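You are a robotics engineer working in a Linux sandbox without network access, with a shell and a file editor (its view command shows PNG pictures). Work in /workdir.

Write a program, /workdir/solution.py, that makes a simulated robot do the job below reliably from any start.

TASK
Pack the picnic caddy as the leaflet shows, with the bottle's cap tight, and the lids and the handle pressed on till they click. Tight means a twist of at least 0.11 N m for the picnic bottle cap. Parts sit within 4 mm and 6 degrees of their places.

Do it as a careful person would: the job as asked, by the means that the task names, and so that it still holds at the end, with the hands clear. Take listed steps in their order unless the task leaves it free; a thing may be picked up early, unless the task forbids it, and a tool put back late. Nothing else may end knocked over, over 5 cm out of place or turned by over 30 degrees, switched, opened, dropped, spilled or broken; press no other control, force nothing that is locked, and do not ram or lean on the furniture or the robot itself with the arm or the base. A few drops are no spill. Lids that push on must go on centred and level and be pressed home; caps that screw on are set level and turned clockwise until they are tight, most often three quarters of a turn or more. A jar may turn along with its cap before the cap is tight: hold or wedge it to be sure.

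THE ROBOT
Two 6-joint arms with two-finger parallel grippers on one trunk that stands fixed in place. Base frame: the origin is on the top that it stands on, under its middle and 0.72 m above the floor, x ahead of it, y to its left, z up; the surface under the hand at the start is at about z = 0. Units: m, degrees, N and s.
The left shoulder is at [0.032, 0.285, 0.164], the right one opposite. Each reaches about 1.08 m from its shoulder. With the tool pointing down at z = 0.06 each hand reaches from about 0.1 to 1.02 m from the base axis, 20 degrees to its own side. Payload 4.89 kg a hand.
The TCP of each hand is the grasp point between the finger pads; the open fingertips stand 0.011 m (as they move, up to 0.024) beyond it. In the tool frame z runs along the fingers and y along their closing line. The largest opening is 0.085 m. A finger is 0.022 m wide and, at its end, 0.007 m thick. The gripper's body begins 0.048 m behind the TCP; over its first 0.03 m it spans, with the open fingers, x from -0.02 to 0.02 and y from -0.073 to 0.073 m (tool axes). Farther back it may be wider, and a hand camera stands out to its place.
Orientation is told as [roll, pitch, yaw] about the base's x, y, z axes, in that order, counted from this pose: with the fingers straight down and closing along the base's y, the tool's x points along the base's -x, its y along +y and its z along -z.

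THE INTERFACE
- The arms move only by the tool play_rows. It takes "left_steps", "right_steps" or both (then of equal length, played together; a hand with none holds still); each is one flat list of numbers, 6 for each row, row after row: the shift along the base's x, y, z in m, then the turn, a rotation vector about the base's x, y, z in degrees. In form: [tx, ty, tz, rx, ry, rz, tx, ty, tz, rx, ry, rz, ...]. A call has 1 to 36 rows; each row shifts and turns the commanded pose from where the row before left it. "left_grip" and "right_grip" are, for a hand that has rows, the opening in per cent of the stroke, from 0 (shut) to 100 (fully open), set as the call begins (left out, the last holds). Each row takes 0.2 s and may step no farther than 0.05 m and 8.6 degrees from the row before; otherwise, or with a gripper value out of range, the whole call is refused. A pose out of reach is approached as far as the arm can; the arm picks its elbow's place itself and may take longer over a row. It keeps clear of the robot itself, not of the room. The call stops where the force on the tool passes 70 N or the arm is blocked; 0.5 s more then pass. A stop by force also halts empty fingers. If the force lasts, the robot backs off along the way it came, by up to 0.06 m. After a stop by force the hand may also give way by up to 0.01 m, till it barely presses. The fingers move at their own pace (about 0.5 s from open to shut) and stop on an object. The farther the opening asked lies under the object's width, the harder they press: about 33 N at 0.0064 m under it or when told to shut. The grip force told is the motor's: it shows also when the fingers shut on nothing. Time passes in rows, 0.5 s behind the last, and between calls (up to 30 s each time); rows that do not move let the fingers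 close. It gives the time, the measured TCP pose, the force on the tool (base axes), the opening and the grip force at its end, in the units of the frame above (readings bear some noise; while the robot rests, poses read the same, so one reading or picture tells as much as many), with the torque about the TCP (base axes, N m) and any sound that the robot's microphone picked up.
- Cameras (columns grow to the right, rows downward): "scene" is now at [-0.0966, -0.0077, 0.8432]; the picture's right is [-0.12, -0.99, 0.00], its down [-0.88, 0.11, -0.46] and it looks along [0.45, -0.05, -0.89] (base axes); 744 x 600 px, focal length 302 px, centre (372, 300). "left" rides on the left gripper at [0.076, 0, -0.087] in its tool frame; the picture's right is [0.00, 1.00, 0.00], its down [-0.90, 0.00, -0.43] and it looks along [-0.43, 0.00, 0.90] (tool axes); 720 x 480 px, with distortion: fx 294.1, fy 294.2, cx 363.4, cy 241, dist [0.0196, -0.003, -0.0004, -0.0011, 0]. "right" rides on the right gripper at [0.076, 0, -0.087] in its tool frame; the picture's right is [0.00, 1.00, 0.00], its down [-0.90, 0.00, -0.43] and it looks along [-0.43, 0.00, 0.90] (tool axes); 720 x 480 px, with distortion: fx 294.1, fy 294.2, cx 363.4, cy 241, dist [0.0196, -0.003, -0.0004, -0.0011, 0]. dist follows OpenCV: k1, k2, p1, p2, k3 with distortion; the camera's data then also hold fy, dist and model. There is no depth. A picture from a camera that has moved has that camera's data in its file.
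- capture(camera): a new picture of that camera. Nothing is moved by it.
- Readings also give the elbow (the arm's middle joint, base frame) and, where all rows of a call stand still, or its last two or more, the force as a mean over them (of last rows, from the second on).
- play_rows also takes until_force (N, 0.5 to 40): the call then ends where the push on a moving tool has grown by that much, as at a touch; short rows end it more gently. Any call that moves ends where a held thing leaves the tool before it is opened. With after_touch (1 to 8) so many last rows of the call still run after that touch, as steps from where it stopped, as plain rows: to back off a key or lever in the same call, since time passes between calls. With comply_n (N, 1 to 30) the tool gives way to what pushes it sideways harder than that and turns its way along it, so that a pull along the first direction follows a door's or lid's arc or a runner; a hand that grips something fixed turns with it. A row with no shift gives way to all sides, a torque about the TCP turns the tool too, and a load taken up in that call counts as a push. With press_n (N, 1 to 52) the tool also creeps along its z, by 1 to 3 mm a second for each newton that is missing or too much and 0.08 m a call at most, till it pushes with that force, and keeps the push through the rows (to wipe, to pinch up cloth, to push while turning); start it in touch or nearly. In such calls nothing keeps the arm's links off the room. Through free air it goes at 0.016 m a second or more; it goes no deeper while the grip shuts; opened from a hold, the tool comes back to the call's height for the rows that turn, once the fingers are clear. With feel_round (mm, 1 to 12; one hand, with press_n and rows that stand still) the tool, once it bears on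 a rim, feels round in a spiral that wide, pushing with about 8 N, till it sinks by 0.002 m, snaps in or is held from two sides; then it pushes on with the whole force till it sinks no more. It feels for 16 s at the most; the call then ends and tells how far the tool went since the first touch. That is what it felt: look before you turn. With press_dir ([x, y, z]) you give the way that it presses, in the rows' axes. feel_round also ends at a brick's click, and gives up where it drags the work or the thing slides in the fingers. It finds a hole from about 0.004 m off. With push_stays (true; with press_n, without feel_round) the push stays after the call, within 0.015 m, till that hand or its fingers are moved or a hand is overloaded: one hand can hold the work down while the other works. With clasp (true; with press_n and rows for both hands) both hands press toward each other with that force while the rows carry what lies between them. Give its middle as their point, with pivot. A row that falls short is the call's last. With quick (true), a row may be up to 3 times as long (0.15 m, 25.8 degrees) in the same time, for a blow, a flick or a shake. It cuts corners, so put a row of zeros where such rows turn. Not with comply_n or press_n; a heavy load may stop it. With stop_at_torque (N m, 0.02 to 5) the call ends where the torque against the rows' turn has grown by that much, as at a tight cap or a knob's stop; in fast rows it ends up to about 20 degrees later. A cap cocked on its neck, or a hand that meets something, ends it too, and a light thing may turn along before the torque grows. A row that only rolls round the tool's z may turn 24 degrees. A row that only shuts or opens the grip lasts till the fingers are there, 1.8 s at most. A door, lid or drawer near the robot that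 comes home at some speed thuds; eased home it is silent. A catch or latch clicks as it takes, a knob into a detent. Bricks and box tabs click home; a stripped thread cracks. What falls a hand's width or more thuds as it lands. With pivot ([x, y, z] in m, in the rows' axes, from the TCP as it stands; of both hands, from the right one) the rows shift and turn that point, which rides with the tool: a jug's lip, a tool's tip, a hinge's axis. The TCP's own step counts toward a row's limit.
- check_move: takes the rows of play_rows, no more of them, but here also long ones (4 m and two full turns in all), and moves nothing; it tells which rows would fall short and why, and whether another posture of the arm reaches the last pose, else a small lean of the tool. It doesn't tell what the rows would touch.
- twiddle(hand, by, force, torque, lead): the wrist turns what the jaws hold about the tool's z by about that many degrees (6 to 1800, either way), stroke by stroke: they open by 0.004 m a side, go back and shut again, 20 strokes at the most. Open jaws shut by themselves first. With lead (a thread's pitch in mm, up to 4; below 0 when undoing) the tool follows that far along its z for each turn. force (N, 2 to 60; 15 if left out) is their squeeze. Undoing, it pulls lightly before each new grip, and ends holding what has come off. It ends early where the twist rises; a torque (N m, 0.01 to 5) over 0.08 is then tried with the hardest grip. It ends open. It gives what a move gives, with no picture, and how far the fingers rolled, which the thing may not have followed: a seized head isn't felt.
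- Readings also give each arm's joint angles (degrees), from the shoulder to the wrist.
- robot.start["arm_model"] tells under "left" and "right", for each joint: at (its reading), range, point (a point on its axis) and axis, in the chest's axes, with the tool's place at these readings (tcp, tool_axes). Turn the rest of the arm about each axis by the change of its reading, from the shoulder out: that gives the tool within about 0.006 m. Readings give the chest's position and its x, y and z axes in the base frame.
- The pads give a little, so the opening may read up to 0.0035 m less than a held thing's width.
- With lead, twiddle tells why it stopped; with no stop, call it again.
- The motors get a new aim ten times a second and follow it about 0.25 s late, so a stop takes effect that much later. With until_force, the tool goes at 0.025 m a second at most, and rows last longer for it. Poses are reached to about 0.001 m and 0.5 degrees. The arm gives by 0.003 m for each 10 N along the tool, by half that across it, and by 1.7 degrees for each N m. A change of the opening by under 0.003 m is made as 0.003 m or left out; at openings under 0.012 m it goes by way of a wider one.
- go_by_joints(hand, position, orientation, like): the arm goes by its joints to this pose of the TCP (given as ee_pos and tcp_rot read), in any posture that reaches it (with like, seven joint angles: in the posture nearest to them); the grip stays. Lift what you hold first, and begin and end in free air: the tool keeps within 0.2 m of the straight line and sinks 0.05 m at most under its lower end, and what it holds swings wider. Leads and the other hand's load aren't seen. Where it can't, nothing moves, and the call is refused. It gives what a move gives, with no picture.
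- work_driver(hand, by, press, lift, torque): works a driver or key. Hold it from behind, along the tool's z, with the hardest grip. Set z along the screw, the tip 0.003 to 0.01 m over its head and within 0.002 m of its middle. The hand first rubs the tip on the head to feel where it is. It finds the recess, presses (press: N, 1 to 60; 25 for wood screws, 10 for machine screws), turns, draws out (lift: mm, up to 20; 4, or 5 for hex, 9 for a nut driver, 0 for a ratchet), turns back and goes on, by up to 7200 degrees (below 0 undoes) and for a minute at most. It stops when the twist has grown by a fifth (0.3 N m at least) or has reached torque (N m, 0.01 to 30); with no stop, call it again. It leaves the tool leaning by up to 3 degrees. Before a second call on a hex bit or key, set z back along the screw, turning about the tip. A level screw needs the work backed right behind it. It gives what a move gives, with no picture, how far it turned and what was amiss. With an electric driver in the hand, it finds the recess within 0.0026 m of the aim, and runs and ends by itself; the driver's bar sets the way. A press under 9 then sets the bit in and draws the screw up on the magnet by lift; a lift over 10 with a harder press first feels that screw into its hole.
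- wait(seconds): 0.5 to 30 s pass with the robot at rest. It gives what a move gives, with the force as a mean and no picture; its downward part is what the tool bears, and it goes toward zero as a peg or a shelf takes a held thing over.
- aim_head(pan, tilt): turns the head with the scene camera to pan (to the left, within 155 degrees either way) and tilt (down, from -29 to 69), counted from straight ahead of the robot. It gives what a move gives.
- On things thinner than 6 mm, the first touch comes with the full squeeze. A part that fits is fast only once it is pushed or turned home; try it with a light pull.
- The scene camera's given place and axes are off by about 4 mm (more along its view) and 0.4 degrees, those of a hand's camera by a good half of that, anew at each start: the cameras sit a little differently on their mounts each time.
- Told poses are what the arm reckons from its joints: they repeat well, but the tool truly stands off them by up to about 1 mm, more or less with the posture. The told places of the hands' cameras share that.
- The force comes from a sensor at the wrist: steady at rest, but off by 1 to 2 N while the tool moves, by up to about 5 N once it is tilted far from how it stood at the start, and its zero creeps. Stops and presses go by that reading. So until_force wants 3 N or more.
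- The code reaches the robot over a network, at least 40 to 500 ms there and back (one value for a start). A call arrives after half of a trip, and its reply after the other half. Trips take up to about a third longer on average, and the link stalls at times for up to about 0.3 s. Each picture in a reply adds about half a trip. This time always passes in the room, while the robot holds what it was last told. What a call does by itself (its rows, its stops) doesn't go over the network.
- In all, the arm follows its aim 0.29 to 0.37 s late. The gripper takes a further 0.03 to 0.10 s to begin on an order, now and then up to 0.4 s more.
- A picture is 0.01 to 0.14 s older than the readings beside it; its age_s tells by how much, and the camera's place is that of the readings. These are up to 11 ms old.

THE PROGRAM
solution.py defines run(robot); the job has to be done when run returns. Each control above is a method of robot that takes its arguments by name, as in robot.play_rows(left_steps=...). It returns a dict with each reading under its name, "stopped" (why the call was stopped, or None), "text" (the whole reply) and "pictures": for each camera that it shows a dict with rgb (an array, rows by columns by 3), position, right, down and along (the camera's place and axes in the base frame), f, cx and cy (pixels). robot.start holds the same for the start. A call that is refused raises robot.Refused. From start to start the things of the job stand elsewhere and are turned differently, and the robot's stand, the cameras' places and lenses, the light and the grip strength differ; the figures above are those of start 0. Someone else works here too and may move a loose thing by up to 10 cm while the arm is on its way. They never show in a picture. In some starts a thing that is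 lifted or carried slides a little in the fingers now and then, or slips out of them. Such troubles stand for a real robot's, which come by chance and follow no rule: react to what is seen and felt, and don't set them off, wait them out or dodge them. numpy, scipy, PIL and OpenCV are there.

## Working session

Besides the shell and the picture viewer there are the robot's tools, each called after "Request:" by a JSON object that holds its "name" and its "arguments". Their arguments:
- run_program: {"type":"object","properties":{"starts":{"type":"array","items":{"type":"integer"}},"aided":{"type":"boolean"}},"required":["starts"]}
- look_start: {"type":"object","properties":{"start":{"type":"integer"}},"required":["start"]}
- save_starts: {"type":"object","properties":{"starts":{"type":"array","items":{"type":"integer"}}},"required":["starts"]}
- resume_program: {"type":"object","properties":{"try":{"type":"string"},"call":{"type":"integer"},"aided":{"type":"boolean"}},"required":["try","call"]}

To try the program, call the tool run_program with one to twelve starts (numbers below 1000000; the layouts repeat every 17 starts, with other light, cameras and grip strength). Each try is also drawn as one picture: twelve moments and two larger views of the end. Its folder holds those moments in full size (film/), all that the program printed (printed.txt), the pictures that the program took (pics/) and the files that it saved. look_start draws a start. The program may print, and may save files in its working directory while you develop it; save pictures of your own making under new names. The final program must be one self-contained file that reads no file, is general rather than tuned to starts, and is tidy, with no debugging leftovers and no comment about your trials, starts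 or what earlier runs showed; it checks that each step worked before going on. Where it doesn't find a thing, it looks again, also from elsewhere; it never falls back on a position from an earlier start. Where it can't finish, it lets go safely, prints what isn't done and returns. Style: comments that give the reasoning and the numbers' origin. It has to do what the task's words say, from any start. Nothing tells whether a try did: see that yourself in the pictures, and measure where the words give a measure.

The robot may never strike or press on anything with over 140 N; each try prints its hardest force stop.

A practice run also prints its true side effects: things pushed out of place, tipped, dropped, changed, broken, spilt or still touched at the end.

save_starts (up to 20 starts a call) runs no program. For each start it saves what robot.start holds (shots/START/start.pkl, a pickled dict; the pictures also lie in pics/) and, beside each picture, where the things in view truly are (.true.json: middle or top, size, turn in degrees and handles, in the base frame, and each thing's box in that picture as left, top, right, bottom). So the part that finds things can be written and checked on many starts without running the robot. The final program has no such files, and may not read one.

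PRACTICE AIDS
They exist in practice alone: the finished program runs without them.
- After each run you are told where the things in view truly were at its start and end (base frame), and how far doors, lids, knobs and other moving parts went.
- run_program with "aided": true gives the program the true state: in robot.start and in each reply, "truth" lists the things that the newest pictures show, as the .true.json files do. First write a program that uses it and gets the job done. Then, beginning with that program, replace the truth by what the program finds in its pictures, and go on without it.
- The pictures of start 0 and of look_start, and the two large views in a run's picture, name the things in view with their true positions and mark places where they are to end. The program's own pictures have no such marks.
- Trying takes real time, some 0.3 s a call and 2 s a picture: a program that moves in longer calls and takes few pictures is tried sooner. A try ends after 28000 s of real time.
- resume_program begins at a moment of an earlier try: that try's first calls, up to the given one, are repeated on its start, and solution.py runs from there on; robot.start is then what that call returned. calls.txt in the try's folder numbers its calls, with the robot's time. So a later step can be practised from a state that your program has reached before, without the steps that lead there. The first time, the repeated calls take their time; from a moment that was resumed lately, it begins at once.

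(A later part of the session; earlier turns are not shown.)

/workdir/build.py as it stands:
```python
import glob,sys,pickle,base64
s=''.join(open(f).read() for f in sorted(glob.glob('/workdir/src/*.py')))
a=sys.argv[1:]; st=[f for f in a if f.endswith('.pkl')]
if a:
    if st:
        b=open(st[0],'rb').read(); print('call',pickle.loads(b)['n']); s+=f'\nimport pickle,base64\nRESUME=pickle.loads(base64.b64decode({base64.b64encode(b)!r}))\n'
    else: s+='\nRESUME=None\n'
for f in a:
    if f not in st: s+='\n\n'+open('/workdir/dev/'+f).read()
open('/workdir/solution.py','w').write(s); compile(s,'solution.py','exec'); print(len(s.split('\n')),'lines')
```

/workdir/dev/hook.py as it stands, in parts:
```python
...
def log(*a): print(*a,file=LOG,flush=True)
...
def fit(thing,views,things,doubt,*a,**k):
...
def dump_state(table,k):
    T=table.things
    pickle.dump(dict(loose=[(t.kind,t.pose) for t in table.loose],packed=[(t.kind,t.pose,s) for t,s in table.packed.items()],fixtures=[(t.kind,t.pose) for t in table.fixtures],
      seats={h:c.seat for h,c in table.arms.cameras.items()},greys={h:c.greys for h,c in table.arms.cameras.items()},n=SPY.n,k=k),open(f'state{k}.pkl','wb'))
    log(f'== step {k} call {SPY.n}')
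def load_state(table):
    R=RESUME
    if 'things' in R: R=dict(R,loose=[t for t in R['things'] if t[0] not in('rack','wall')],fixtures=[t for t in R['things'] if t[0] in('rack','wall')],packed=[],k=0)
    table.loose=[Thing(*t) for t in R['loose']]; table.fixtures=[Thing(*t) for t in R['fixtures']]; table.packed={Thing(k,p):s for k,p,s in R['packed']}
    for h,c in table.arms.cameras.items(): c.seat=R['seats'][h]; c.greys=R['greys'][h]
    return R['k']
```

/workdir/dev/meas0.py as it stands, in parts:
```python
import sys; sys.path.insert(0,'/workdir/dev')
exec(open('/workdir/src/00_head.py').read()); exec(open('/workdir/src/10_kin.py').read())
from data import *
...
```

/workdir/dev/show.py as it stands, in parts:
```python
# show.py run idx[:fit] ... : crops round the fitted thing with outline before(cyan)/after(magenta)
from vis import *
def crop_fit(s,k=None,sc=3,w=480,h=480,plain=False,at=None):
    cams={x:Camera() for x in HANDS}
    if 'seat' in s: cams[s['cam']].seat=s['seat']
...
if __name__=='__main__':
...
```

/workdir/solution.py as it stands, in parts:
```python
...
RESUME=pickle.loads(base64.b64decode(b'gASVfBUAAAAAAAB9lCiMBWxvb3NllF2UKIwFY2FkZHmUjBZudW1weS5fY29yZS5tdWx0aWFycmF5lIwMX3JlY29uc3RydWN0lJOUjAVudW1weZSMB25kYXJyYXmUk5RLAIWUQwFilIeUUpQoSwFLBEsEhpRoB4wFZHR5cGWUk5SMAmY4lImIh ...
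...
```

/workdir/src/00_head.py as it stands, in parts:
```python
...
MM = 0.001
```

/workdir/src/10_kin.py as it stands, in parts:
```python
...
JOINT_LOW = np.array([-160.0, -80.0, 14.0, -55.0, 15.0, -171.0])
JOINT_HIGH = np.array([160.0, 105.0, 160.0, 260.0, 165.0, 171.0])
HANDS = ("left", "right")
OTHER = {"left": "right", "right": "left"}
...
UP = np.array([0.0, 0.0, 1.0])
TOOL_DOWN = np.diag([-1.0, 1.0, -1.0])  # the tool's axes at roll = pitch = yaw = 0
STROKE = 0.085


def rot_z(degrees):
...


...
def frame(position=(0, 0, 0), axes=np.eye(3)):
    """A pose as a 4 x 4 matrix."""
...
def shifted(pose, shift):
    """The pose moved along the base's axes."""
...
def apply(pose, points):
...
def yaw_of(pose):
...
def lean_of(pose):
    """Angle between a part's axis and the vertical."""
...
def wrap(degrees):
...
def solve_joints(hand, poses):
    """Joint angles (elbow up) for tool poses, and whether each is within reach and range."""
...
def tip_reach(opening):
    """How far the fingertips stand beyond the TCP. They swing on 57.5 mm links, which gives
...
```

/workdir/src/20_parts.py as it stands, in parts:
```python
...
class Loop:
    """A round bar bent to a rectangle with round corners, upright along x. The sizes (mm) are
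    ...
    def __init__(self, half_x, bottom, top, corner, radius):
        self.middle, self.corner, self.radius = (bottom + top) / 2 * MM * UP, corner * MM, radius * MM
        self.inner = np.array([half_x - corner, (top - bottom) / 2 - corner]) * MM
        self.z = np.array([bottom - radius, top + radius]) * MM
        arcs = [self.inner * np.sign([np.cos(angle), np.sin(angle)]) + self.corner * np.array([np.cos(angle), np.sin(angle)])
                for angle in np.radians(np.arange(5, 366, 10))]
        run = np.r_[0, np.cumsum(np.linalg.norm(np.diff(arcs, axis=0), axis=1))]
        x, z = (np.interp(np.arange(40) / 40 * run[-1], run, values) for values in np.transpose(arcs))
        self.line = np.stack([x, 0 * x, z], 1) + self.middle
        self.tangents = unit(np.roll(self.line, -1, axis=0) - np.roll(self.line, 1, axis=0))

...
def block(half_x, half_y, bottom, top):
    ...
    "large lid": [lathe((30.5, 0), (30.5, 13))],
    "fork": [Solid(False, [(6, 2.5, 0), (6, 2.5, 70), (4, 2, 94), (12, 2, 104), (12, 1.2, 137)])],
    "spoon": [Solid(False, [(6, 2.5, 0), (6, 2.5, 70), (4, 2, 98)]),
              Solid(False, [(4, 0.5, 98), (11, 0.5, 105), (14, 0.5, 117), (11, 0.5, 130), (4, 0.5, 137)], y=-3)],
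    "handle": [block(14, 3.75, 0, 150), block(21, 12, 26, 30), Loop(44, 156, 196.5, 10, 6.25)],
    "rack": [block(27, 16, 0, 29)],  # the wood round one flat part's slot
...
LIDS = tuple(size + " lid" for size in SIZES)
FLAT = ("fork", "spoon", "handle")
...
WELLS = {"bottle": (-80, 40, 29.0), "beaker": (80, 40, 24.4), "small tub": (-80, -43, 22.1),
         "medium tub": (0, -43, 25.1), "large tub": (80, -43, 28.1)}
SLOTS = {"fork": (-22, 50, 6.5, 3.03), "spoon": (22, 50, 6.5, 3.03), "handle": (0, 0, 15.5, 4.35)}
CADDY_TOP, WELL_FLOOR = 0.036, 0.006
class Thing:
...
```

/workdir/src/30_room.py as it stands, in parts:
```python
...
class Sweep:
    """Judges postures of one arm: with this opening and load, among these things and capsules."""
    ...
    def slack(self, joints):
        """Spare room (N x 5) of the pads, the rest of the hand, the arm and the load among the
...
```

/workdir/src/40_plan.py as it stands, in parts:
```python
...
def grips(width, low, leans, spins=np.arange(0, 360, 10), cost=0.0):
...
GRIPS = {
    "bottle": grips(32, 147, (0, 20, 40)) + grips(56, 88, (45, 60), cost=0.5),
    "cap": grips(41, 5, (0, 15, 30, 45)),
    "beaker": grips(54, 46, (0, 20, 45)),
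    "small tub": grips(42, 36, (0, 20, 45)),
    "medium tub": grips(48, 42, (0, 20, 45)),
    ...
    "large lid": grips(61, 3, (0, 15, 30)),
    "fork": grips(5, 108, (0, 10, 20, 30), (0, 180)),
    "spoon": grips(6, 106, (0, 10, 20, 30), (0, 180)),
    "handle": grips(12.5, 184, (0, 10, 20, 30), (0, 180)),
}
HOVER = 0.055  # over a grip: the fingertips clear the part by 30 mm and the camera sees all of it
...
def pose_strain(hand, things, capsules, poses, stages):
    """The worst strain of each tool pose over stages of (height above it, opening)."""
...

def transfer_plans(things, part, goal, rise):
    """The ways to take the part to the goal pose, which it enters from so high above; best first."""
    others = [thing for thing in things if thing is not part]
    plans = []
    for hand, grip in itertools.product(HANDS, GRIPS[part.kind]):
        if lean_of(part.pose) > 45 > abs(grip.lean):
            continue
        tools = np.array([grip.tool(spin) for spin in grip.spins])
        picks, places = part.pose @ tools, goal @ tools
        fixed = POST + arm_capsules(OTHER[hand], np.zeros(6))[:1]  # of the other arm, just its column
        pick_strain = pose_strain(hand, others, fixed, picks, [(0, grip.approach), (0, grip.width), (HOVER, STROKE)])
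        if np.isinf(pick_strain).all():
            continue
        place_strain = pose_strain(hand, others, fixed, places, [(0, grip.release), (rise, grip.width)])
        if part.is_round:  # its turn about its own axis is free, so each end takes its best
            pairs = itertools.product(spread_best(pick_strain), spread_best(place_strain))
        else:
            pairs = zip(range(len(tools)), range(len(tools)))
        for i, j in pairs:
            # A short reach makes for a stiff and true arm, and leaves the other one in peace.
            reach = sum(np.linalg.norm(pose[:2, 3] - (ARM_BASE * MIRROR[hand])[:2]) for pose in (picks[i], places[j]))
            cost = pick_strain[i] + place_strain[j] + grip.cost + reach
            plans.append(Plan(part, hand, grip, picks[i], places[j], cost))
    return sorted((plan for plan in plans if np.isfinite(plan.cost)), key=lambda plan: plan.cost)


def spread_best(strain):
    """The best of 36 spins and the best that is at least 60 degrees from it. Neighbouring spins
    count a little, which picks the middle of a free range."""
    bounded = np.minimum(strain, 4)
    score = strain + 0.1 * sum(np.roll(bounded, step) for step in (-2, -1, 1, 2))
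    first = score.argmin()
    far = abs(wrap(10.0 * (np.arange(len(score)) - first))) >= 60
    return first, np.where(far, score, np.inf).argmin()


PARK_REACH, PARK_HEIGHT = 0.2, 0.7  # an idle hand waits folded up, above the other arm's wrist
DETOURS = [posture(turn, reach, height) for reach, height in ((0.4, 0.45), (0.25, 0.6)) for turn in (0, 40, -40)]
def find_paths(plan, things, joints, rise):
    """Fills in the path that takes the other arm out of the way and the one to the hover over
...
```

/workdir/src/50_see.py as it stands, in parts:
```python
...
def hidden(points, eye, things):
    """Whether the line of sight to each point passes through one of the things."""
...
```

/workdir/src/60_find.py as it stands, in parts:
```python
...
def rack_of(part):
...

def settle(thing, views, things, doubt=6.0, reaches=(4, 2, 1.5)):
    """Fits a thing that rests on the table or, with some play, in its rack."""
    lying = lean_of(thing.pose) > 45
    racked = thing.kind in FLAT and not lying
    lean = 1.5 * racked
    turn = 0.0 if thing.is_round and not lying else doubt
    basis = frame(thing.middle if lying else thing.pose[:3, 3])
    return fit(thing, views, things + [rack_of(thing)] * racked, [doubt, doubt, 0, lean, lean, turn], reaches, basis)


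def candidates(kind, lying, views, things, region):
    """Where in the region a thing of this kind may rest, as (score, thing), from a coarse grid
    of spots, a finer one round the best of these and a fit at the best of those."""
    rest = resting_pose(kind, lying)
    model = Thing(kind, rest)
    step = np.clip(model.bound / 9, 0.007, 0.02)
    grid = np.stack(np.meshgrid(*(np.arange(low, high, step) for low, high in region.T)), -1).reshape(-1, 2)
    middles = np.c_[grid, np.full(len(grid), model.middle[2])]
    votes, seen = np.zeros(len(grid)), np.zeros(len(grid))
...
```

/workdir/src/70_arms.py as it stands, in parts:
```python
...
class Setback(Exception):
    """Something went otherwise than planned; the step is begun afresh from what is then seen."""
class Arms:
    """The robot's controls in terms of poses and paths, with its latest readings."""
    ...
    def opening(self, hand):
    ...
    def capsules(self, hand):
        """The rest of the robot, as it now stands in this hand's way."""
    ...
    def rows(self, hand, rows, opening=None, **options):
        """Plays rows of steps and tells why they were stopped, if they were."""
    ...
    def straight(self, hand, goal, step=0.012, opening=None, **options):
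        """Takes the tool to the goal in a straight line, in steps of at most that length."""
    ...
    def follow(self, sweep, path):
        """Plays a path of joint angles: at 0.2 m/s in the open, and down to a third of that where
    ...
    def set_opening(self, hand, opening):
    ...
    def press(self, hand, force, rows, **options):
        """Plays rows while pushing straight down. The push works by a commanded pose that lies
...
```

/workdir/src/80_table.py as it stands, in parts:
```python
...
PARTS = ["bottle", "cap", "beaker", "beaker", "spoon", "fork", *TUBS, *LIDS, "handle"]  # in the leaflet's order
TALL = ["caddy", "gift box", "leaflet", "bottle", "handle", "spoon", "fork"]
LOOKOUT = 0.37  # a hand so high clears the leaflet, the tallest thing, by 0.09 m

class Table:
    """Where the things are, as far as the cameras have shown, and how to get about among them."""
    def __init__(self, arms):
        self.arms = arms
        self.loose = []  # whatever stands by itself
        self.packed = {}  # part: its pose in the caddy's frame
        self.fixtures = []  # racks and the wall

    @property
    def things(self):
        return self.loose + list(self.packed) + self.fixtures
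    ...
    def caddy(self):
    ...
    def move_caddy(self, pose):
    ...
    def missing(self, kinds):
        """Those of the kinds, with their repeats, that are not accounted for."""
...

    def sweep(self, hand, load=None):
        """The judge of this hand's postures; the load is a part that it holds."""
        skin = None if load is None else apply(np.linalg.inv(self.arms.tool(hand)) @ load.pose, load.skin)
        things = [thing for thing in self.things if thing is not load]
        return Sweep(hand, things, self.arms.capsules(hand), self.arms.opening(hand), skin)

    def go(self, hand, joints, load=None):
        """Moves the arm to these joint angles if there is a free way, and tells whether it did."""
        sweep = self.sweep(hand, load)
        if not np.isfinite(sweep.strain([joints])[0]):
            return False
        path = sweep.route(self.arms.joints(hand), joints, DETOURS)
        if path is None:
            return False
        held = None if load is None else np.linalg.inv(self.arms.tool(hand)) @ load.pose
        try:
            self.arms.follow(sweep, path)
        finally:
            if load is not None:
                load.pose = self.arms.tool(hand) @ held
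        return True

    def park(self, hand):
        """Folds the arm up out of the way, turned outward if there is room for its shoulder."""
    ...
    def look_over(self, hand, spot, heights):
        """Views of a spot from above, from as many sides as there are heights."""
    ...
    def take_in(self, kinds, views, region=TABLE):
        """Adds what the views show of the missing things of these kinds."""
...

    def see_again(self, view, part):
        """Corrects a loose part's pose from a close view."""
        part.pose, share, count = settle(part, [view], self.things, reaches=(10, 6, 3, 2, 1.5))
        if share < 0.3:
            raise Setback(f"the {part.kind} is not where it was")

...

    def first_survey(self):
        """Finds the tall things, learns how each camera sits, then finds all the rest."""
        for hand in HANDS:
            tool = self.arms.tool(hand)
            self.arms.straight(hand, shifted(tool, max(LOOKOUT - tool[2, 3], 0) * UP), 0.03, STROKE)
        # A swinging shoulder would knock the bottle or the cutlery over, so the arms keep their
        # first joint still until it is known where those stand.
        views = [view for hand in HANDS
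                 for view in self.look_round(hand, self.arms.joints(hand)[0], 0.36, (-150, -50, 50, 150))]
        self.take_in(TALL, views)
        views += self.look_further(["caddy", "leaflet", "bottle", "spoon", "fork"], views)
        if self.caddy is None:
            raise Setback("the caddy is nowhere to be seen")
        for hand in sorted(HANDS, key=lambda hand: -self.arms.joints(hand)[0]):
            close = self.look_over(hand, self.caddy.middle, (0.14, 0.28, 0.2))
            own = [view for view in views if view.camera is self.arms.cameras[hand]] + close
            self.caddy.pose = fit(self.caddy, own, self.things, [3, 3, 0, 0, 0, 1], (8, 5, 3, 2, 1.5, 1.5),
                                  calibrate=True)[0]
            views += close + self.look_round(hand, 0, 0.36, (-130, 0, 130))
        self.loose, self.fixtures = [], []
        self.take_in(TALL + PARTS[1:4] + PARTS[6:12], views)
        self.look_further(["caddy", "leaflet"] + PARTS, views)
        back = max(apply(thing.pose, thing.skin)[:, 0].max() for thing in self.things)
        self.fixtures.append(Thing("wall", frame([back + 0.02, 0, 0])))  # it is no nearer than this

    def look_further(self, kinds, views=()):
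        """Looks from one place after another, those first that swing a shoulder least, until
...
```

View /tmp/a.png

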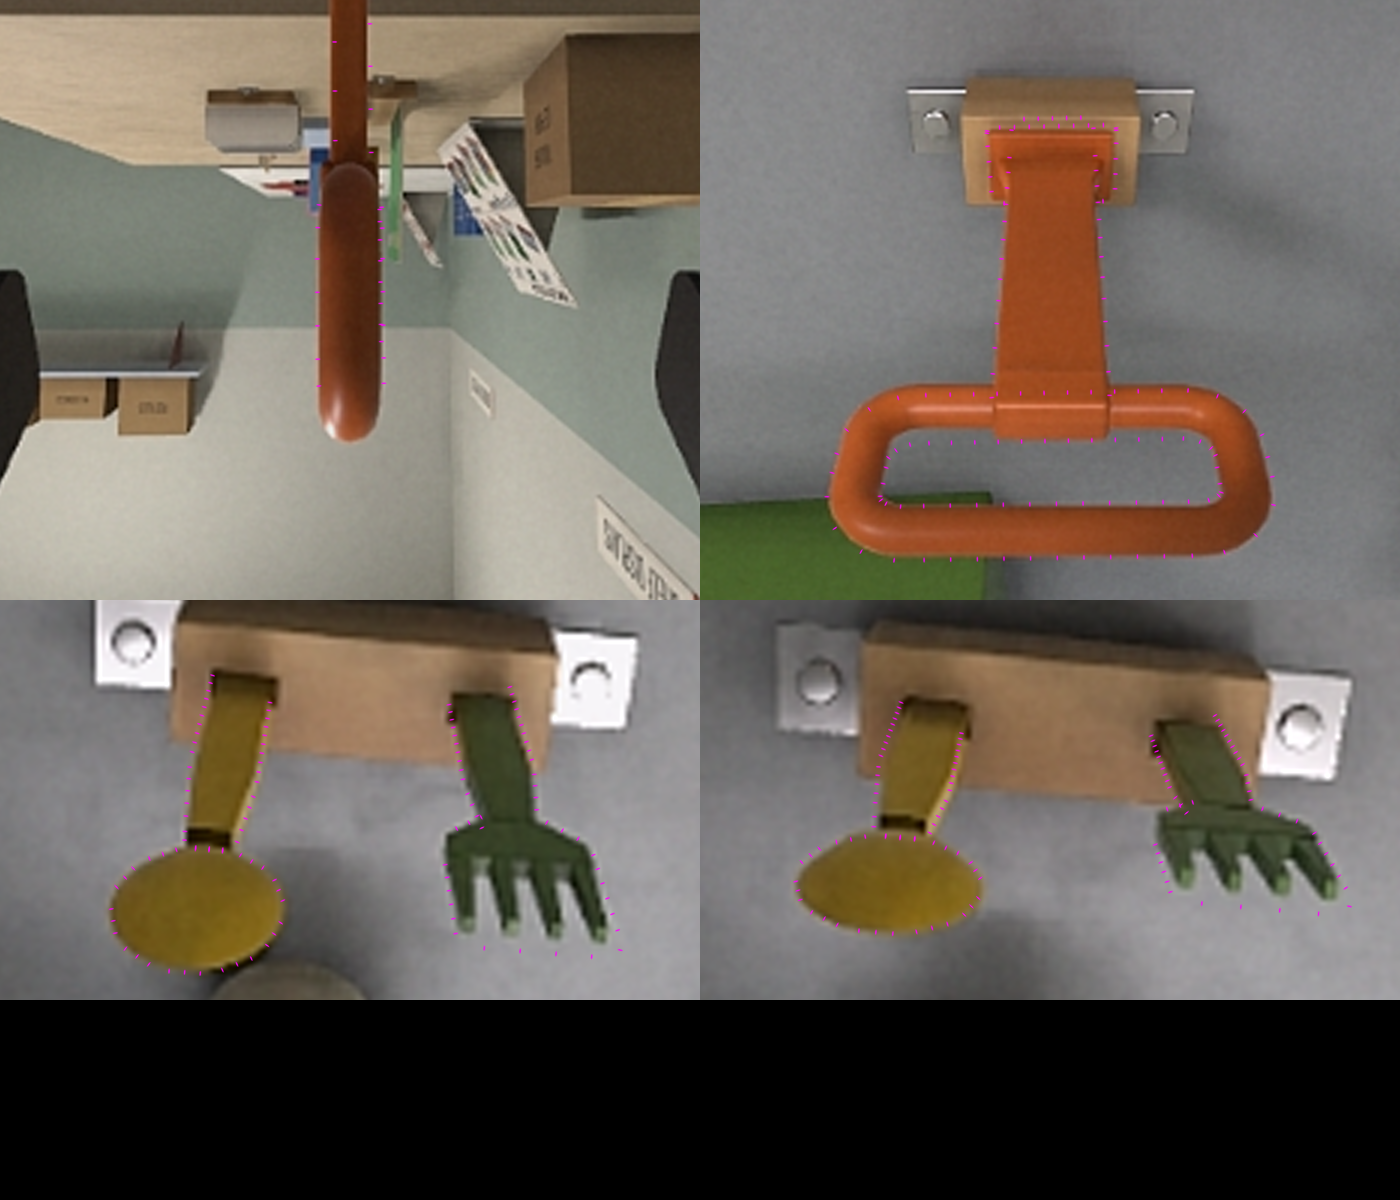

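```bash
cd /workdir && export OMP_NUM_THREADS=1; python - <<'E'
p='src/20_parts.py'; s=open(p).read()
s=s.replace("(12, 2, 104), (12, 1.2, 137)","(12, 2, 104), (10.7, 1.2, 136)").replace("Loop(44, 156, 196.5, 10, 6.25)","Loop(44, 158, 195, 12, 5.5)").replace("block(14, 3.75, 0, 150)","block(14, 3.5, 0, 152)")
s=s.replace('''        arcs = [self.inner * np.sign([np.cos(angle), np.sin(angle)]) + self.corner * np.array([np.cos(angle), np.sin(angle)])
                for angle in np.radians(np.arange(5, 366, 10))]
''','''        angles = np.radians(np.arange(5, 366, 10))
        out = np.stack([np.cos(angles), np.sin(angles)], 1)
        arcs = self.inner * np.sign(out) + self.corner * out
''').replace("for values in np.transpose(arcs))","for values in arcs.T)")
open(p,'w').write(s)

p='src/40_plan.py'; s=open(p).read()
s=s.replace('''    "fork": grips(5, 108,''','''    "fork": grips(4, 108,''').replace('grips(12.5, 184,','grips(11.5, 184,')
s=s.replace('''def transfer_plans(things, part, goal, rise):
    """The ways to take the part to the goal pose, which it enters from so high above; best first."""
    others = [thing for thing in things if thing is not part]
    plans = []
    for hand, grip in itertools.product(HANDS, GRIPS[part.kind]):
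''','''def foot_is_hidden(part, tool, things):
    """Whether the camera of a hand that holds a flat part cannot see the edges of its foot."""
    stem = part.shape[0]
    edges = np.array([[1, 0, 0], [-1, 0, 0]]) * stem.half_x[0]
    return hidden(apply(part.pose, edges), apply(tool, CAMERA_PLACE), things + [part]).all()


def transfer_plans(things, part, goal, rise, choices=None):
    """The ways to take the part to the goal pose, which it enters from so high above, with one
    of the choices of grip; the best come first."""
    others = [thing for thing in things if thing is not part]
    plans = []
    for hand, grip in itertools.product(HANDS, choices or GRIPS[part.kind]):
''')
s=s.replace('''        else:
            pairs = zip(range(len(tools)), range(len(tools)))
''','''        else:  # the slots leave half a millimetre, so the foot has to be steered by sight
            pairs = zip(range(len(tools)), range(len(tools)))
            waiting = Thing(part.kind, shifted(goal, 0.04 * UP))
            place_strain += [1.5 * foot_is_hidden(waiting, waiting.pose @ tool, others) for tool in tools]
''')
open(p,'w').write(s)

p='src/10_kin.py'; s=open(p).read()
s=s.replace("STROKE = 0.085\n","STROKE = 0.085\nCAMERA_PLACE = np.array([0.076, 0.0, -0.087])  # in the tool's frame\n")
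open(p,'w').write(s)

p='src/60_find.py'; s=open(p).read()
a=s.index('def settle('); b=s.index('def candidates(')
s=s[:a]+'''def settle(thing, views, things, reaches=(4, 2, 1.5)):
    """Fits a thing that rests on the table or, with some play, in its rack."""
    lying = lean_of(thing.pose) > 45
    if thing.kind in FLAT and not lying:
        # A single view is that of the hand about to take it, edge on: it tells nothing sideways.
        sideways = 6.0 if len(views) > 1 else 0.0
        return fit(thing, views, things + [rack_of(thing)], [sideways, 4, 0, 1.5, sideways / 8, 3], reaches)
    turn = 0.0 if thing.is_round and not lying else 6.0
    return fit(thing, views, things, [6, 6, 0, 0, 0, turn], reaches, frame(thing.middle))


'''+s[b:]
open(p,'w').write(s)

p='src/80_table.py'; s=open(p).read()
a=s.index('    def see_again('); b=s.index('    def first_survey(')
s=s[:a]+'''    def lose(self, thing, reason):
        """Gives up a thing's place; the search for it will begin where it was last."""
        self.hints.append(thing.middle)
        self.packed.pop(thing, None)
        self.loose = [other for other in self.loose if other is not thing]
        return Setback(f"the {thing.kind} {reason}")

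    def see_again(self, view, part):
        """Corrects a part's pose from a close view."""
        if part in self.packed:
            self.see_caddy(view)
            doubt = [1.5, 1.5, 0.3, 0.2, 0.2, 0] if part.is_round else [0.3, 0.3, 0.3, 1.5, 0.3, 1]
            pose, share, _ = fit(part, [view], self.things, doubt, (5, 3, 2, 1.5))
            self.packed[part] = np.linalg.inv(self.caddy.pose) @ pose
        else:
            pose, share, _ = settle(part, [view], self.things, (10, 6, 3, 2, 1.5))
        if share < LEAST_SHARE:
            raise self.lose(part, "is not where it was")
        part.pose = pose

    def see_caddy(self, view):
        pose, share, _ = fit(self.caddy, [view], self.things, [3, 3, 0.5, 0, 0, 1.5], (8, 5, 3, 2, 1.5))
        if share < 0.4:
            raise self.lose(self.caddy, "is not where it was")
        self.move_caddy(pose)

    def find_lost(self):
        """Looks for the things whose places were given up, first round where they were last."""
        views = []
        while self.hints and self.missing(NEEDED):
            spot = self.hints.pop()
            for hand in sorted(HANDS, key=lambda hand: np.linalg.norm(self.arms.tool(hand)[:3, 3] - spot)):
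                if self.missing(NEEDED):
                    views += self.look_over(hand, spot, (0.25, 0.3, 0.25))
                    self.take_in(NEEDED, views, spot[:2] + np.array([[-0.25], [0.25]]))
        self.hints = []
        self.look_further(NEEDED, views)
        if self.missing(NEEDED):
            raise Setback("cannot find the " + ", the ".join(self.missing(NEEDED)))
        self.move_caddy(self.caddy.pose)

'''+s[b:]
s=s.replace('''        self.fixtures = []  # racks and the wall
''','''        self.fixtures = []  # racks and the wall
        self.hints = []  # where lost things were last
        self.hold = None  # the part in a hand, if any
''')
s=s.replace('''LOOKOUT = 0.37''','''NEEDED = ["caddy"] + PARTS
LEAST_SHARE = 0.25  # of an outline, so much lies on edges where the thing truly is, and far less elsewhere
LOOKOUT = 0.37''')
s=s.replace('''    def sweep(self, hand, load=None):
        """The judge of this hand's postures; the load is a part that it holds."""
        skin = None if load is None else apply(np.linalg.inv(self.arms.tool(hand)) @ load.pose, load.skin)
        things = [thing for thing in self.things if thing is not load]
        return Sweep(hand, things, self.arms.capsules(hand), self.arms.opening(hand), skin)

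    def go(self, hand, joints, load=None):
        """Moves the arm to these joint angles if there is a free way, and tells whether it did."""
        sweep = self.sweep(hand, load)
''','''    def sweep(self, hand):
        """The judge of this hand's postures, with the part that it may hold."""
        load = self.hold.part if self.hold and self.hold.hand == hand else None
        skin = None if load is None else apply(self.hold.within, load.skin)
        things = [thing for thing in self.things if thing is not load]
        return Sweep(hand, things, self.arms.capsules(hand), self.arms.opening(hand), skin)

    def go(self, hand, joints):
        """Moves the arm to these joint angles if there is a free way, and tells whether it did."""
        sweep = self.sweep(hand)
''')
s=s.replace('''        held = None if load is None else np.linalg.inv(self.arms.tool(hand)) @ load.pose
        try:
            self.arms.follow(sweep, path)
        finally:
            if load is not None:
                load.pose = self.arms.tool(hand) @ held
        return True
''','''        try:
            self.arms.follow(sweep, path)
        finally:
            if self.hold:
                self.hold.track()
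        return True
''')
open(p,'w').write(s)
E
cat > src/85_handle.py <<'E'


# ======================================================================================
# Taking a part and setting it down
# ======================================================================================
class Seat:
    """Where a part belongs: its pose in the frame of its host, and how deep it goes in or on."""

    def __init__(self, host, local, depth):
        self.host, self.local, self.depth = host, local, depth
        self.rise = depth + 0.055  # from so high the camera sees half of the mouth past the part

    @property
    def pose(self):
        return self.host.pose @ self.local


class Hold:
    """A part in a hand."""

    def __init__(self, table, plan):
        self.table, self.arms = table, table.arms
        self.hand, self.part, self.grip = plan.hand, plan.part, plan.grip
        self.within = np.linalg.inv(self.arms.tool(self.hand)) @ self.part.pose
        self.taken = self.within  # how it sat when it was taken, or after it last slid
        self.width = self.arms.opening(self.hand)

    def track(self):
        """Lets the part's model follow the tool; the fingers tell whether it is still there."""
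        self.part.pose = self.arms.tool(self.hand) @ self.within
        if self.arms.opening(self.hand) < self.width - 0.003:
            self.table.hold = None
            raise self.table.lose(self.part, "has slipped out of the fingers")

    def move(self, pose, step, **options):
        """Takes the part straight to this pose; a round one keeps its turn."""
        if self.part.is_round:
            pose = frame(pose[:3, 3], rot_z(yaw_of(self.part.pose)))
        self.arms.straight(self.hand, pose @ np.linalg.inv(self.within), step, **options)
        self.track()

    def inspect(self, view):
        """Measures how the part sits in the fingers. Mostly that is as it was taken, within the
        doubts of that moment; a wider search is believed only where it fits clearly better."""
        tool = self.arms.tool(self.hand)
        pads = tool @ frame((tip_reach(self.width) - 0.008) * UP)
        self.part.pose = tool @ self.taken
        near = [2.0, 1.0, 0.3, 0.1, 0.2, 0] if self.part.is_round else [2.0, 1.0, 0.3, 1.5, 1.0, 0.3]
        pose, share, _ = fit(self.part, [view], self.table.things, near, (6, 4, 2, 1.5), pads)
        wide = np.maximum(near, [4, 0, 4, 0, 5, 0])
        slid, slid_share, _ = fit(self.part, [view], self.table.things, wide, (14, 9, 6, 4, 2, 1.5), pads)
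        if slid_share > share + 0.15:
            pose = slid
            self.taken = np.linalg.inv(tool) @ pose
        self.part.pose, self.within = pose, np.linalg.inv(tool) @ pose

    def carry(self, seat):
        """Carries the part to over its seat, with the wrist turned to where there is most room."""
        spins = np.arange(0, 360, 10) if self.part.is_round else [0]
        tools = np.array([seat.pose @ frame(axes=rot_z(spin)) @ np.linalg.inv(self.within) for spin in spins])
        others = [thing for thing in self.table.things if thing is not self.part]
        strain = pose_strain(self.hand, others, self.arms.capsules(self.hand), tools,
                             [(0, self.grip.release), (seat.rise, self.grip.width)])
        joints = solve_joints(self.hand, [shifted(tool, seat.rise * UP) for tool in tools])[0]
        costs = smoothed(strain) + abs(joints - self.arms.joints(self.hand)).max(1) / 900
        if not any(self.table.go(self.hand, joints[i]) for i in np.argsort(costs)[:5] if np.isfinite(costs[i])):
            raise Setback(f"there is no way to carry the {self.part.kind} to its place")

    def aim(self, seat):
        """Brings the part square over its seat. Both are measured in the same picture, so that
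        what the camera and the arm are off by drops out. Two looks in a row have to agree."""
        for look in range(5):
            view, before = self.arms.look(self.hand), self.part.pose - seat.pose
            self.inspect(view)
            if look == 0 and seat.host is not self.table.caddy:
                self.table.see_again(view, seat.host)
            else:
                self.table.see_caddy(view)
            if look and np.linalg.norm((self.part.pose - seat.pose - before)[:2, 3]) < 0.0015:
                return
            self.move(shifted(seat.pose, (seat.depth + 0.015) * UP), 0.006)
        raise Setback(f"the {self.part.kind} and its place do not keep still")

    def lower(self, seat):
        """Lowers the part until it bears, and tells whether it has gone in."""
        self.move(shifted(seat.pose, (seat.depth + 0.006) * UP + DEVOFF), 0.003)
        self.move(shifted(seat.pose, -0.008 * UP + DEVOFF), 0.002, until_force=4)
        log('   short',(self.part.pose - seat.pose)[:3, 3]*1000); tr(self.arms,self.hand,self.part.kind,seat.host.kind)
        if (self.part.pose - seat.pose)[2, 3] > 0.4 * seat.depth:
            self.arms.press(self.hand, 10, np.zeros((3, 6)), feel_round=3)
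            self.track()
            log('   short',(self.part.pose - seat.pose)[:3, 3]*1000); tr(self.arms,self.hand,self.part.kind,seat.host.kind)
        return (self.part.pose - seat.pose)[2, 3] < 0.4 * seat.depth

    def let_go(self):
        self.arms.set_opening(self.hand, self.grip.release)
        self.table.hold = None
        self.arms.straight(self.hand, shifted(self.arms.tool(self.hand), HOVER * UP))


def come_over(table, plans, rise):
    """Carries out the best of the plans that has paths as far as just over its part, and gives it
    with the tool's pose at the part set right by what the camera shows from there."""
    arms, joints = table.arms, {hand: table.arms.joints(hand) for hand in HANDS}
    plan = next((plan for plan in plans[:20] if find_paths(plan, table.things, joints, rise)), None)
    if plan is None:
        return None
    part, hand = plan.part, plan.hand
    log('   plan', hand, 'lean', plan.grip.lean, 'cost', round(plan.cost, 2))
    arms.follow(table.sweep(OTHER[hand]), plan.park)
    arms.set_opening(hand, STROKE)
    arms.follow(table.sweep(hand), plan.approach)
    tool_on_part = np.linalg.inv(part.pose) @ plan.pick
    for look in range(5):  # two looks in a row have to agree, since someone may be moving the part
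        before = part.middle
        table.see_again(arms.look(hand), part)
        plan.pick = part.pose @ tool_on_part
        if look and np.linalg.norm(part.middle - before) < 0.0015:
            return plan
        arms.straight(hand, shifted(plan.pick, (HOVER - 0.015) * UP), 0.008)
    raise Setback(f"the {part.kind} does not keep still")


def close_on(table, plan):
    """Goes down from over the part and grips it."""
    arms, hand, grip = table.arms, plan.hand, plan.grip
    if arms.straight(hand, plan.pick, 0.005, grip.approach, until_force=6):
        raise table.lose(plan.part, "is not as it seemed: the fingers met something")
    arms.set_opening(hand, max(grip.width - 0.008, 0))  # 6.4 mm under the width gives the full squeeze
    if not -0.0035 < arms.opening(hand) - grip.width < 0.002:
        raise table.lose(plan.part, "was not between the fingers")
    return Hold(table, plan)


def take(table, parts, seat):
    """Takes whichever of the parts is easiest to bring to the seat, if any can be."""
    plans = [plan for part in parts for plan in transfer_plans(table.things, part, seat.pose, seat.rise)]
    plan = come_over(table, sorted(plans, key=lambda plan: plan.cost), seat.rise)
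    if plan is not None:
        table.hold = close_on(table, plan)
        table.arms.straight(plan.hand, shifted(table.arms.tool(plan.hand), HOVER * UP), 0.008)
        table.hold.track()
    return table.hold
E
cat > src/90_job.py <<'E'


# ======================================================================================
# The job
# ======================================================================================
def seat_for(table, kind):
    packed = {part.kind: part for part in table.packed}
    if kind == "cap":
        return Seat(packed["bottle"], frame(0.154 * UP), 0.012)
    if kind in LIDS:
        tub = packed[kind.replace("lid", "tub")]
        return Seat(tub, frame((tub.height - 0.006) * UP), 0.006)
    if kind in packed:
        return Seat(packed[kind], frame(0.037 * UP), 0.031)
    x, y = (WELLS.get(kind) or SLOTS[kind])[:2]
    return Seat(table.caddy, frame([x * MM, y * MM, WELL_FLOOR]), CADDY_TOP - WELL_FLOOR)


def pack(table, kind):
    """Puts a part of this kind in its place."""
    seat = seat_for(table, kind)
    hold = table.hold or take(table, [part for part in table.loose if part.kind == kind], seat)
    if hold is None:
        raise Setback(f"there is no way to take the {kind}")
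    hold.carry(seat)
    hold.aim(seat)
    if not hold.lower(seat):
        raise Setback(f"the {kind} does not go into its place")
    part = hold.part
    if kind in LIDS or kind == "handle":
        for f in (10,20,30,40,50):
            table.arms.press(hold.hand,f,np.zeros((6,6))); hold.track(); log('   short',(part.pose - seat.pose)[:3, 3]*1000); tr(table.arms,hold.hand,kind)
            if 'heard' in table.arms.readings: break
    hold.let_go()
    table.loose.remove(part)
    part.pose = frame(seat.pose[:3, 3], rot_z(yaw_of(part.pose)))
    table.packed[part] = np.linalg.inv(table.caddy.pose) @ part.pose
    table.see_again(table.arms.look(hold.hand), part)
    return part


def free_rolls(table, hand, part):
    """The range of the last joint, round its present angle, over which the hand has room."""
    now = table.arms.joints(hand)
    rolls = np.arange(JOINT_LOW[5] + 6, JOINT_HIGH[5] - 5, 5.0)
    others = [thing for thing in table.things if thing is not part]
    sweep = Sweep(hand, others, table.arms.capsules(hand), table.arms.opening(hand))
    blocked = rolls[sweep.slack([np.r_[now[:5], roll] for roll in rolls]).min(1) < 0.004]
    return max([rolls[0], *(blocked[blocked < now[5]] + 5)]), min([rolls[-1], *(blocked[blocked > now[5]] - 5)])


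def tighten(table, cap):
    arms = table.arms
    plan = come_over(table, transfer_plans(table.things, cap, cap.pose, HOVER, GRIPS["cap"][3:4]), HOVER)
    if plan is None:
        raise Setback("there is no way to reach the cap")
    hand, grip = plan.hand, plan.grip
    close_on(table, plan)
    for stroke in range(8):
        low, high = free_rolls(table, hand, cap)
        while arms.joints(hand)[5] < high - 10:
            count = int(min((high - arms.joints(hand)[5]) / 6, 35))
            stopped = arms.press(hand, 20, [[0, 0, 0, 0, 0, -6]] * count + [[0] * 6], stop_at_torque=0.17)
            if stopped:
                tr(arms,hand,'cap','bottle')
                arms.set_opening(hand, grip.release)
                arms.straight(hand, shifted(arms.tool(hand), HOVER * UP))
                table.packed[cap] = shifted(table.packed[cap], -0.006 * UP)
                table.see_again(arms.look(hand), cap)
                return
        tool = arms.tool(hand)
        arms.set_opening(hand, grip.release)
        arms.straight(hand, shifted(tool, 0.003 * UP))
        back = arms.joints(hand)[5] - low
        count = int(back / 20) + 1
        arms.rows(hand, [[0, 0, 0, 0, 0, back / count]] * count + [[0] * 6])
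        arms.straight(hand, tool @ frame(axes=rot_z(-back)))
        arms.set_opening(hand, grip.width - 0.008)


def recover(table):
    arms = table.arms
    for hand in HANDS:
        if table.hold is None or table.hold.hand != hand:
            arms.set_opening(hand, min(arms.opening(hand) + 0.012, STROKE))
        if arms.tool(hand)[2, 3] < 0.25:
            arms.straight(hand, shifted(arms.tool(hand), HOVER * UP))
    if table.hold:
        table.hold.track()
    table.find_lost()


def insist(table, step, *arguments):
    for attempt in range(3):
        try:
            if attempt:
                recover(table)
            return step(table, *arguments)
        except Setback as setback:
            print(f"Setback: {setback}."); log('SETBACK',setback)
    raise Setback("gave up")


def run(robot):
    table = Table(Arms(robot))
    k0 = load_state(table) if RESUME else table.first_survey() or 0
    for k, kind in enumerate(PARTS):
        if k<k0: continue
        dump_state(table,k); log('==',kind); SPY.tag=kind
        part = insist(table, pack, kind)
        if kind == "cap":
            insist(table, tighten, part)
    dump_state(table,13)
    for hand in HANDS:
        table.park(hand)
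E
python - <<'E'
p='/workdir/src/40_plan.py'; s=open(p).read()
a=s.index('def spread_best('); b=s.index('PARK_REACH, PARK_HEIGHT =')
s=s[:a]+'''def smoothed(strain):
    """The strain of each spin with a little of its neighbours', which favours the middle of a free range."""
    return strain + 0.1 * sum(np.roll(np.minimum(strain, 4), step) for step in (-2, -1, 1, 2))


def spread_best(strain):
    """The best of 36 spins, and the best that is at least 60 degrees from it."""
    score = smoothed(strain)
    first = score.argmin()
    far = abs(wrap(10.0 * (np.arange(len(score)) - first))) >= 60
    return first, np.where(far, score, np.inf).argmin()


'''+s[b:]
open(p,'w').write(s)
p='/workdir/dev/hook.py'; s=open(p).read()
s+='''
DEVOFF=np.zeros(3)
def tr(arms,h,*kinds):
    if 'truth' in SPY.last: arms.look(h); log('    true',[(t['kind'],t['centre'],t['yaw'],t['tilt'],t['foot_top_z']) for t in SPY.truth if t['kind'] in kinds])
'''
open(p,'w').write(s)
E
python build.py hook.py runs/014_start15/state4.pkl
```

```text
call 135
1617 lines
```

Request:
{"name": "resume_program", "arguments": {"try": "014_start15", "call": 135, "aided": true}}

```text
start 15: the program crashed; ended at 409 s after 43 calls; force stops 0; side effects: picnic spoon is still touched; picture: runs/015_start15/film.png
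truly, at the start (base frame, m): picnic caddy middle [0.289, -0.136, 0.018], turned 130.0 degrees; small picnic tub middle [0.539, 0.343, 0.025], turned -175.0 degrees; medium picnic tub middle [0.401, 0.171, 0.03], turned 78.0 degrees; large picnic tub middle [0.328, 0.285, 0.035], turned 73.0 degrees; picnic bottle middle [0.506, -0.055, 0.083], turned 129.0 degrees; picnic beaker middle [0.509, -0.165, 0.034], turned -69.0 degrees; picnic beaker middle [0.42, 0.071, 0.034], turned -176.0 degrees; picnic fork middle [0.282, -0.406, 0.074], turned -90.0 degrees; picnic spoon middle [0.278, -0.354, 0.073], turned -90.0 degrees; small tub lid middle [0.243, 0.208, 0.007], turned 174.0 degrees; medium tub lid middle [0.177, 0.095, 0.007], turned -136.0 degrees; large tub lid middle [0.234, 0.442, 0.007], turned 142.0 degrees; picnic bottle cap middle [0.35, -0.497, 0.011], turned -112.0 degrees; caddy handle middle [0.42, -0.4, 0.108], turned -90.0 degrees; leaflet middle [0.685, 0.234, 0.133], turned -89.0 degrees; picnic gift box middle [0.71, -0.55, 0.105], turned -86.0 degrees
truly, at the end (base frame, m): picnic caddy middle [0.289, -0.135, 0.018], turned 130.0 degrees; small picnic tub middle [0.539, 0.343, 0.025], turned -175.0 degrees; medium picnic tub middle [0.401, 0.171, 0.03], turned 78.0 degrees; large picnic tub middle [0.328, 0.285, 0.035], turned 73.0 degrees; picnic bottle middle [0.311, -0.222, 0.089], turned 142.0 degrees; picnic beaker middle [0.206, -0.1, 0.04], turned -39.0 degrees; picnic beaker middle [0.206, -0.1, 0.077], turned -176.0 degrees; picnic fork middle [0.282, -0.406, 0.074], turned -90.0 degrees; picnic spoon middle [0.24, -0.157, 0.104], turned 131.0 degrees; small tub lid middle [0.243, 0.208, 0.007], turned 174.0 degrees; medium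 tub lid middle [0.177, 0.095, 0.007], turned -136.0 degrees; large tub lid middle [0.234, 0.442, 0.007], turned 142.0 degrees; picnic bottle cap middle [0.311, -0.222, 0.165], turned -129.0 degrees; caddy handle middle [0.42, -0.4, 0.108], turned -90.0 degrees
Setback: the spoon does not go into its place.
Setback: the spoon does not go into its place.
Setback: the spoon does not go into its place.
calls 178 shots 15 sim 409s real 265s
Traceback (most recent call last):
  File "solution.py", line 1598, in run
    try: _run(SPY)
         ~~~~^^^^^
  File "solution.py", line 1548, in run
    part = insist(table, pack, kind)
  File "solution.py", line 1539, in insist
    raise Setback("gave up")
<run_path>.Setback: gave up
```

```bash
cd /workdir && ./lgs | grep -v "fit caddy" | sed 's/ r=\[0. 0. 0.\]//'
```

```text
== step 4 call 135
== spoon
 plan right lean 0 cost 0.74
 fit spoon d=[-0.01 0.46 -0.03] r=[-1.59 -0. 0.49] share=0.59 n=65 err=[-0.8 -0.1 0.4]
 fit spoon d=[-0. -0.04 -0.] r=[-0. -0. 0.24] share=0.57 n=65 err=[-0.8 -0.1 0.4]
 fit spoon d=[0.37 0.45 0.01] r=[-0.34 -0.02 0.] share=0.70 n=36 err=[0.3 -0.6 3.6]
 fit spoon d=[-4.74 0.38 -3.21] r=[-0.34 -1.22 0.] share=0.86 n=34 err=[-2.9 3.4 6.8]
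 fit spoon d=[-0.1 0.2 0.] r=[-0.09 0.05 0.] share=0.84 n=34 err=[-3.9 4. 6.8]
 fit spoon d=[-0.58 0.19 0.07] r=[-0.07 -0.78 0.] share=0.85 n=34 err=[-4.2 4.4 6.7]
#151 t=334 r n=24 {until_force: 4} p=[237.6 -154.4 169.2] F=[-0.8 0.2 0.5] w=5.6/38  row 2 d 
 short [-0.39 -0.72 36.61]
 true [(caddy, [0.289, -0.135, 0.018], 130.0, 0, [0.0, 0.036]), (spoon, [0.239, -0.156, 0.104], 130.0, 2, [0.036, 0.173])]
#153 t=351 r n=3 {press_n: 10,  feel_round: 3} p=[238.8 -156.6 169.2] F=[-0.2 1.9 7.9] w=5.6/39 {the right tool went since the first touch: [0.0005, -0.0023, -0
 short [1.24 -1.99 36.63]
 true [(caddy, [0.289, -0.135, 0.018], 130.0, 0, [0.0, 0.036]), (spoon, [0.24, -0.157, 0.104], 129.0, 2, [0.036, 0.173])]
SETBACK the spoon does not go into its place
 fit spoon d=[0.25 -0.38 0.] r=[0.34 0.06 0.] share=0.86 n=33 err=[-2.7 3.5 5.9]
 fit spoon d=[2.36 -0.37 0.71] r=[0.35 2.33 -0.] share=0.85 n=34 err=[-1.4 1.9 5.3]
 fit spoon d=[-0.97 0.1 -0.02] r=[0. -0.06 0.] share=0.85 n=34 err=[-3.7 4.2 6.1]
 fit spoon d=[-1.64 0.1 -0.59] r=[0.02 -2.02 0.] share=0.85 n=34 err=[-4.2 4.7 6.6]
 fit spoon d=[0.03 0.06 -0.] r=[-0.02 -0.01 0.] share=0.85 n=34 err=[-3.2 3.4 6.3]
 fit spoon d=[0.18 0.06 0.88] r=[0. -1.83 0.] share=0.85 n=34 err=[-3. 3.2 5.4]
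#164 t=363 r n=24 {until_force: 4} p=[238.7 -152.9 169.] F=[-0.6 0.2 0.8] w=5.6/38  row 3 d 
 short [0.6 -0.83 36.36]
 true [(caddy, [0.289, -0.135, 0.018], 130.0, 0, [0.0, 0.036]), (spoon, [0.24, -0.155, 0.104], 131.0, 2, [0.036, 0.173])]
#166 t=381 r n=3 {press_n: 10,  feel_round: 3} p=[239.1 -156.1 169.] F=[0.4 1.3 6.8] w=5.6/38 {the right tool went since the first touch: [0.0004, -0.0025, -0
 short [1.52 -3.57 36.36]
 true [(caddy, [0.289, -0.135, 0.018], 130.0, 0, [0.0, 0.036]), (spoon, [0.24, -0.157, 0.104], 130.0, 2, [0.036, 0.173])]
SETBACK the spoon does not go into its place
 fit spoon d=[-0.37 -0.2 -0.01] r=[0.31 0.03 0.] share=0.85 n=34 err=[-4. 4.2 6.1]
 fit spoon d=[1.45 -0.17 -0.61] r=[0.28 3.08 -0.] share=0.85 n=34 err=[-2.9 2.8 6.7]
 fit spoon d=[-0.39 -0.02 -0.01] r=[0.03 -0.08 -0.] share=0.85 n=34 err=[-2.9 3.4 6.1]
 fit spoon d=[-1.52 -0.04 -0.17] r=[0.05 -2.56 0.] share=0.87 n=34 err=[-3.6 4.2 6.2]
#175 t=392 r n=24 {until_force: 4} p=[238.1 -154. 168.8] F=[-0.4 0.3 0.3] w=5.6/38  row 2 d 
 short [-0.77 -1.1 36.37]
 true [(caddy, [0.289, -0.135, 0.018], 130.0, 0, [0.0, 0.036]), (spoon, [0.239, -0.155, 0.104], 131.0, 1, [0.036, 0.173])]
#177 t=409 r n=3 {press_n: 10,  feel_round: 3} p=[238.9 -156.7 168.7] F=[-0.6 2.2 6.7] w=5.6/38 {the right tool went since the first touch: [0.0007, -0.0029,
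 short [-0.04 -2.67 36.29]
 true [(caddy, [0.289, -0.135, 0.018], 130.0, 0, [0.0, 0.036]), (spoon, [0.24, -0.157, 0.104], 131.0, 1, [0.036, 0.173])]
SETBACK the spoon does not go into its place
```

```bash
cd /workdir && export OMP_NUM_THREADS=1; python dev/show.py 015 2:0 2:1 3:0 4::p 5::p 0:0; ./lg 015 | sed -n 8,22p | grep "^#" | cut -c1-130
```

```text
#139 capture right shot0
#140 t=310 r n=3 p=[275.7 -353.7 175.2] F=[-0.4 -0.1 0.] T=[0. -0.06 -0.02] w=84.8/0 
#141 capture right shot1
#142 t=313 r n=9 {until_force: 6, right_grip: 32.941} p=[275.7 -353.5 134.9] F=[-0.4 0. 0.1] T=[0.01 -0.05 0.] w=28.1/0 
#143 t=314 r n=2 {right_grip: 0.0} p=[275.9 -353.5 134.9] F=[0.7 0. 0.1] T=[0.02 -0.13 0.01] w=5.6/38 
#144 t=317 r n=8 p=[276.1 -353.5 190.3] F=[-0.7 0.1 -0.4] T=[-0.01 -0.1 -0.04] w=5.6/39 
#145 t=325 r n=36 p=[260.5 -197.3 273.5] F=[-0.7 0.1 -0.4] T=[-0.02 -0.12 -0.01] w=5.6/39 
#146 t=328 r n=10 p=[235.3 -151. 221.1] F=[-0.7 0.2 -0.2] T=[-0.03 -0.1 -0.02] w=5.6/39 
```

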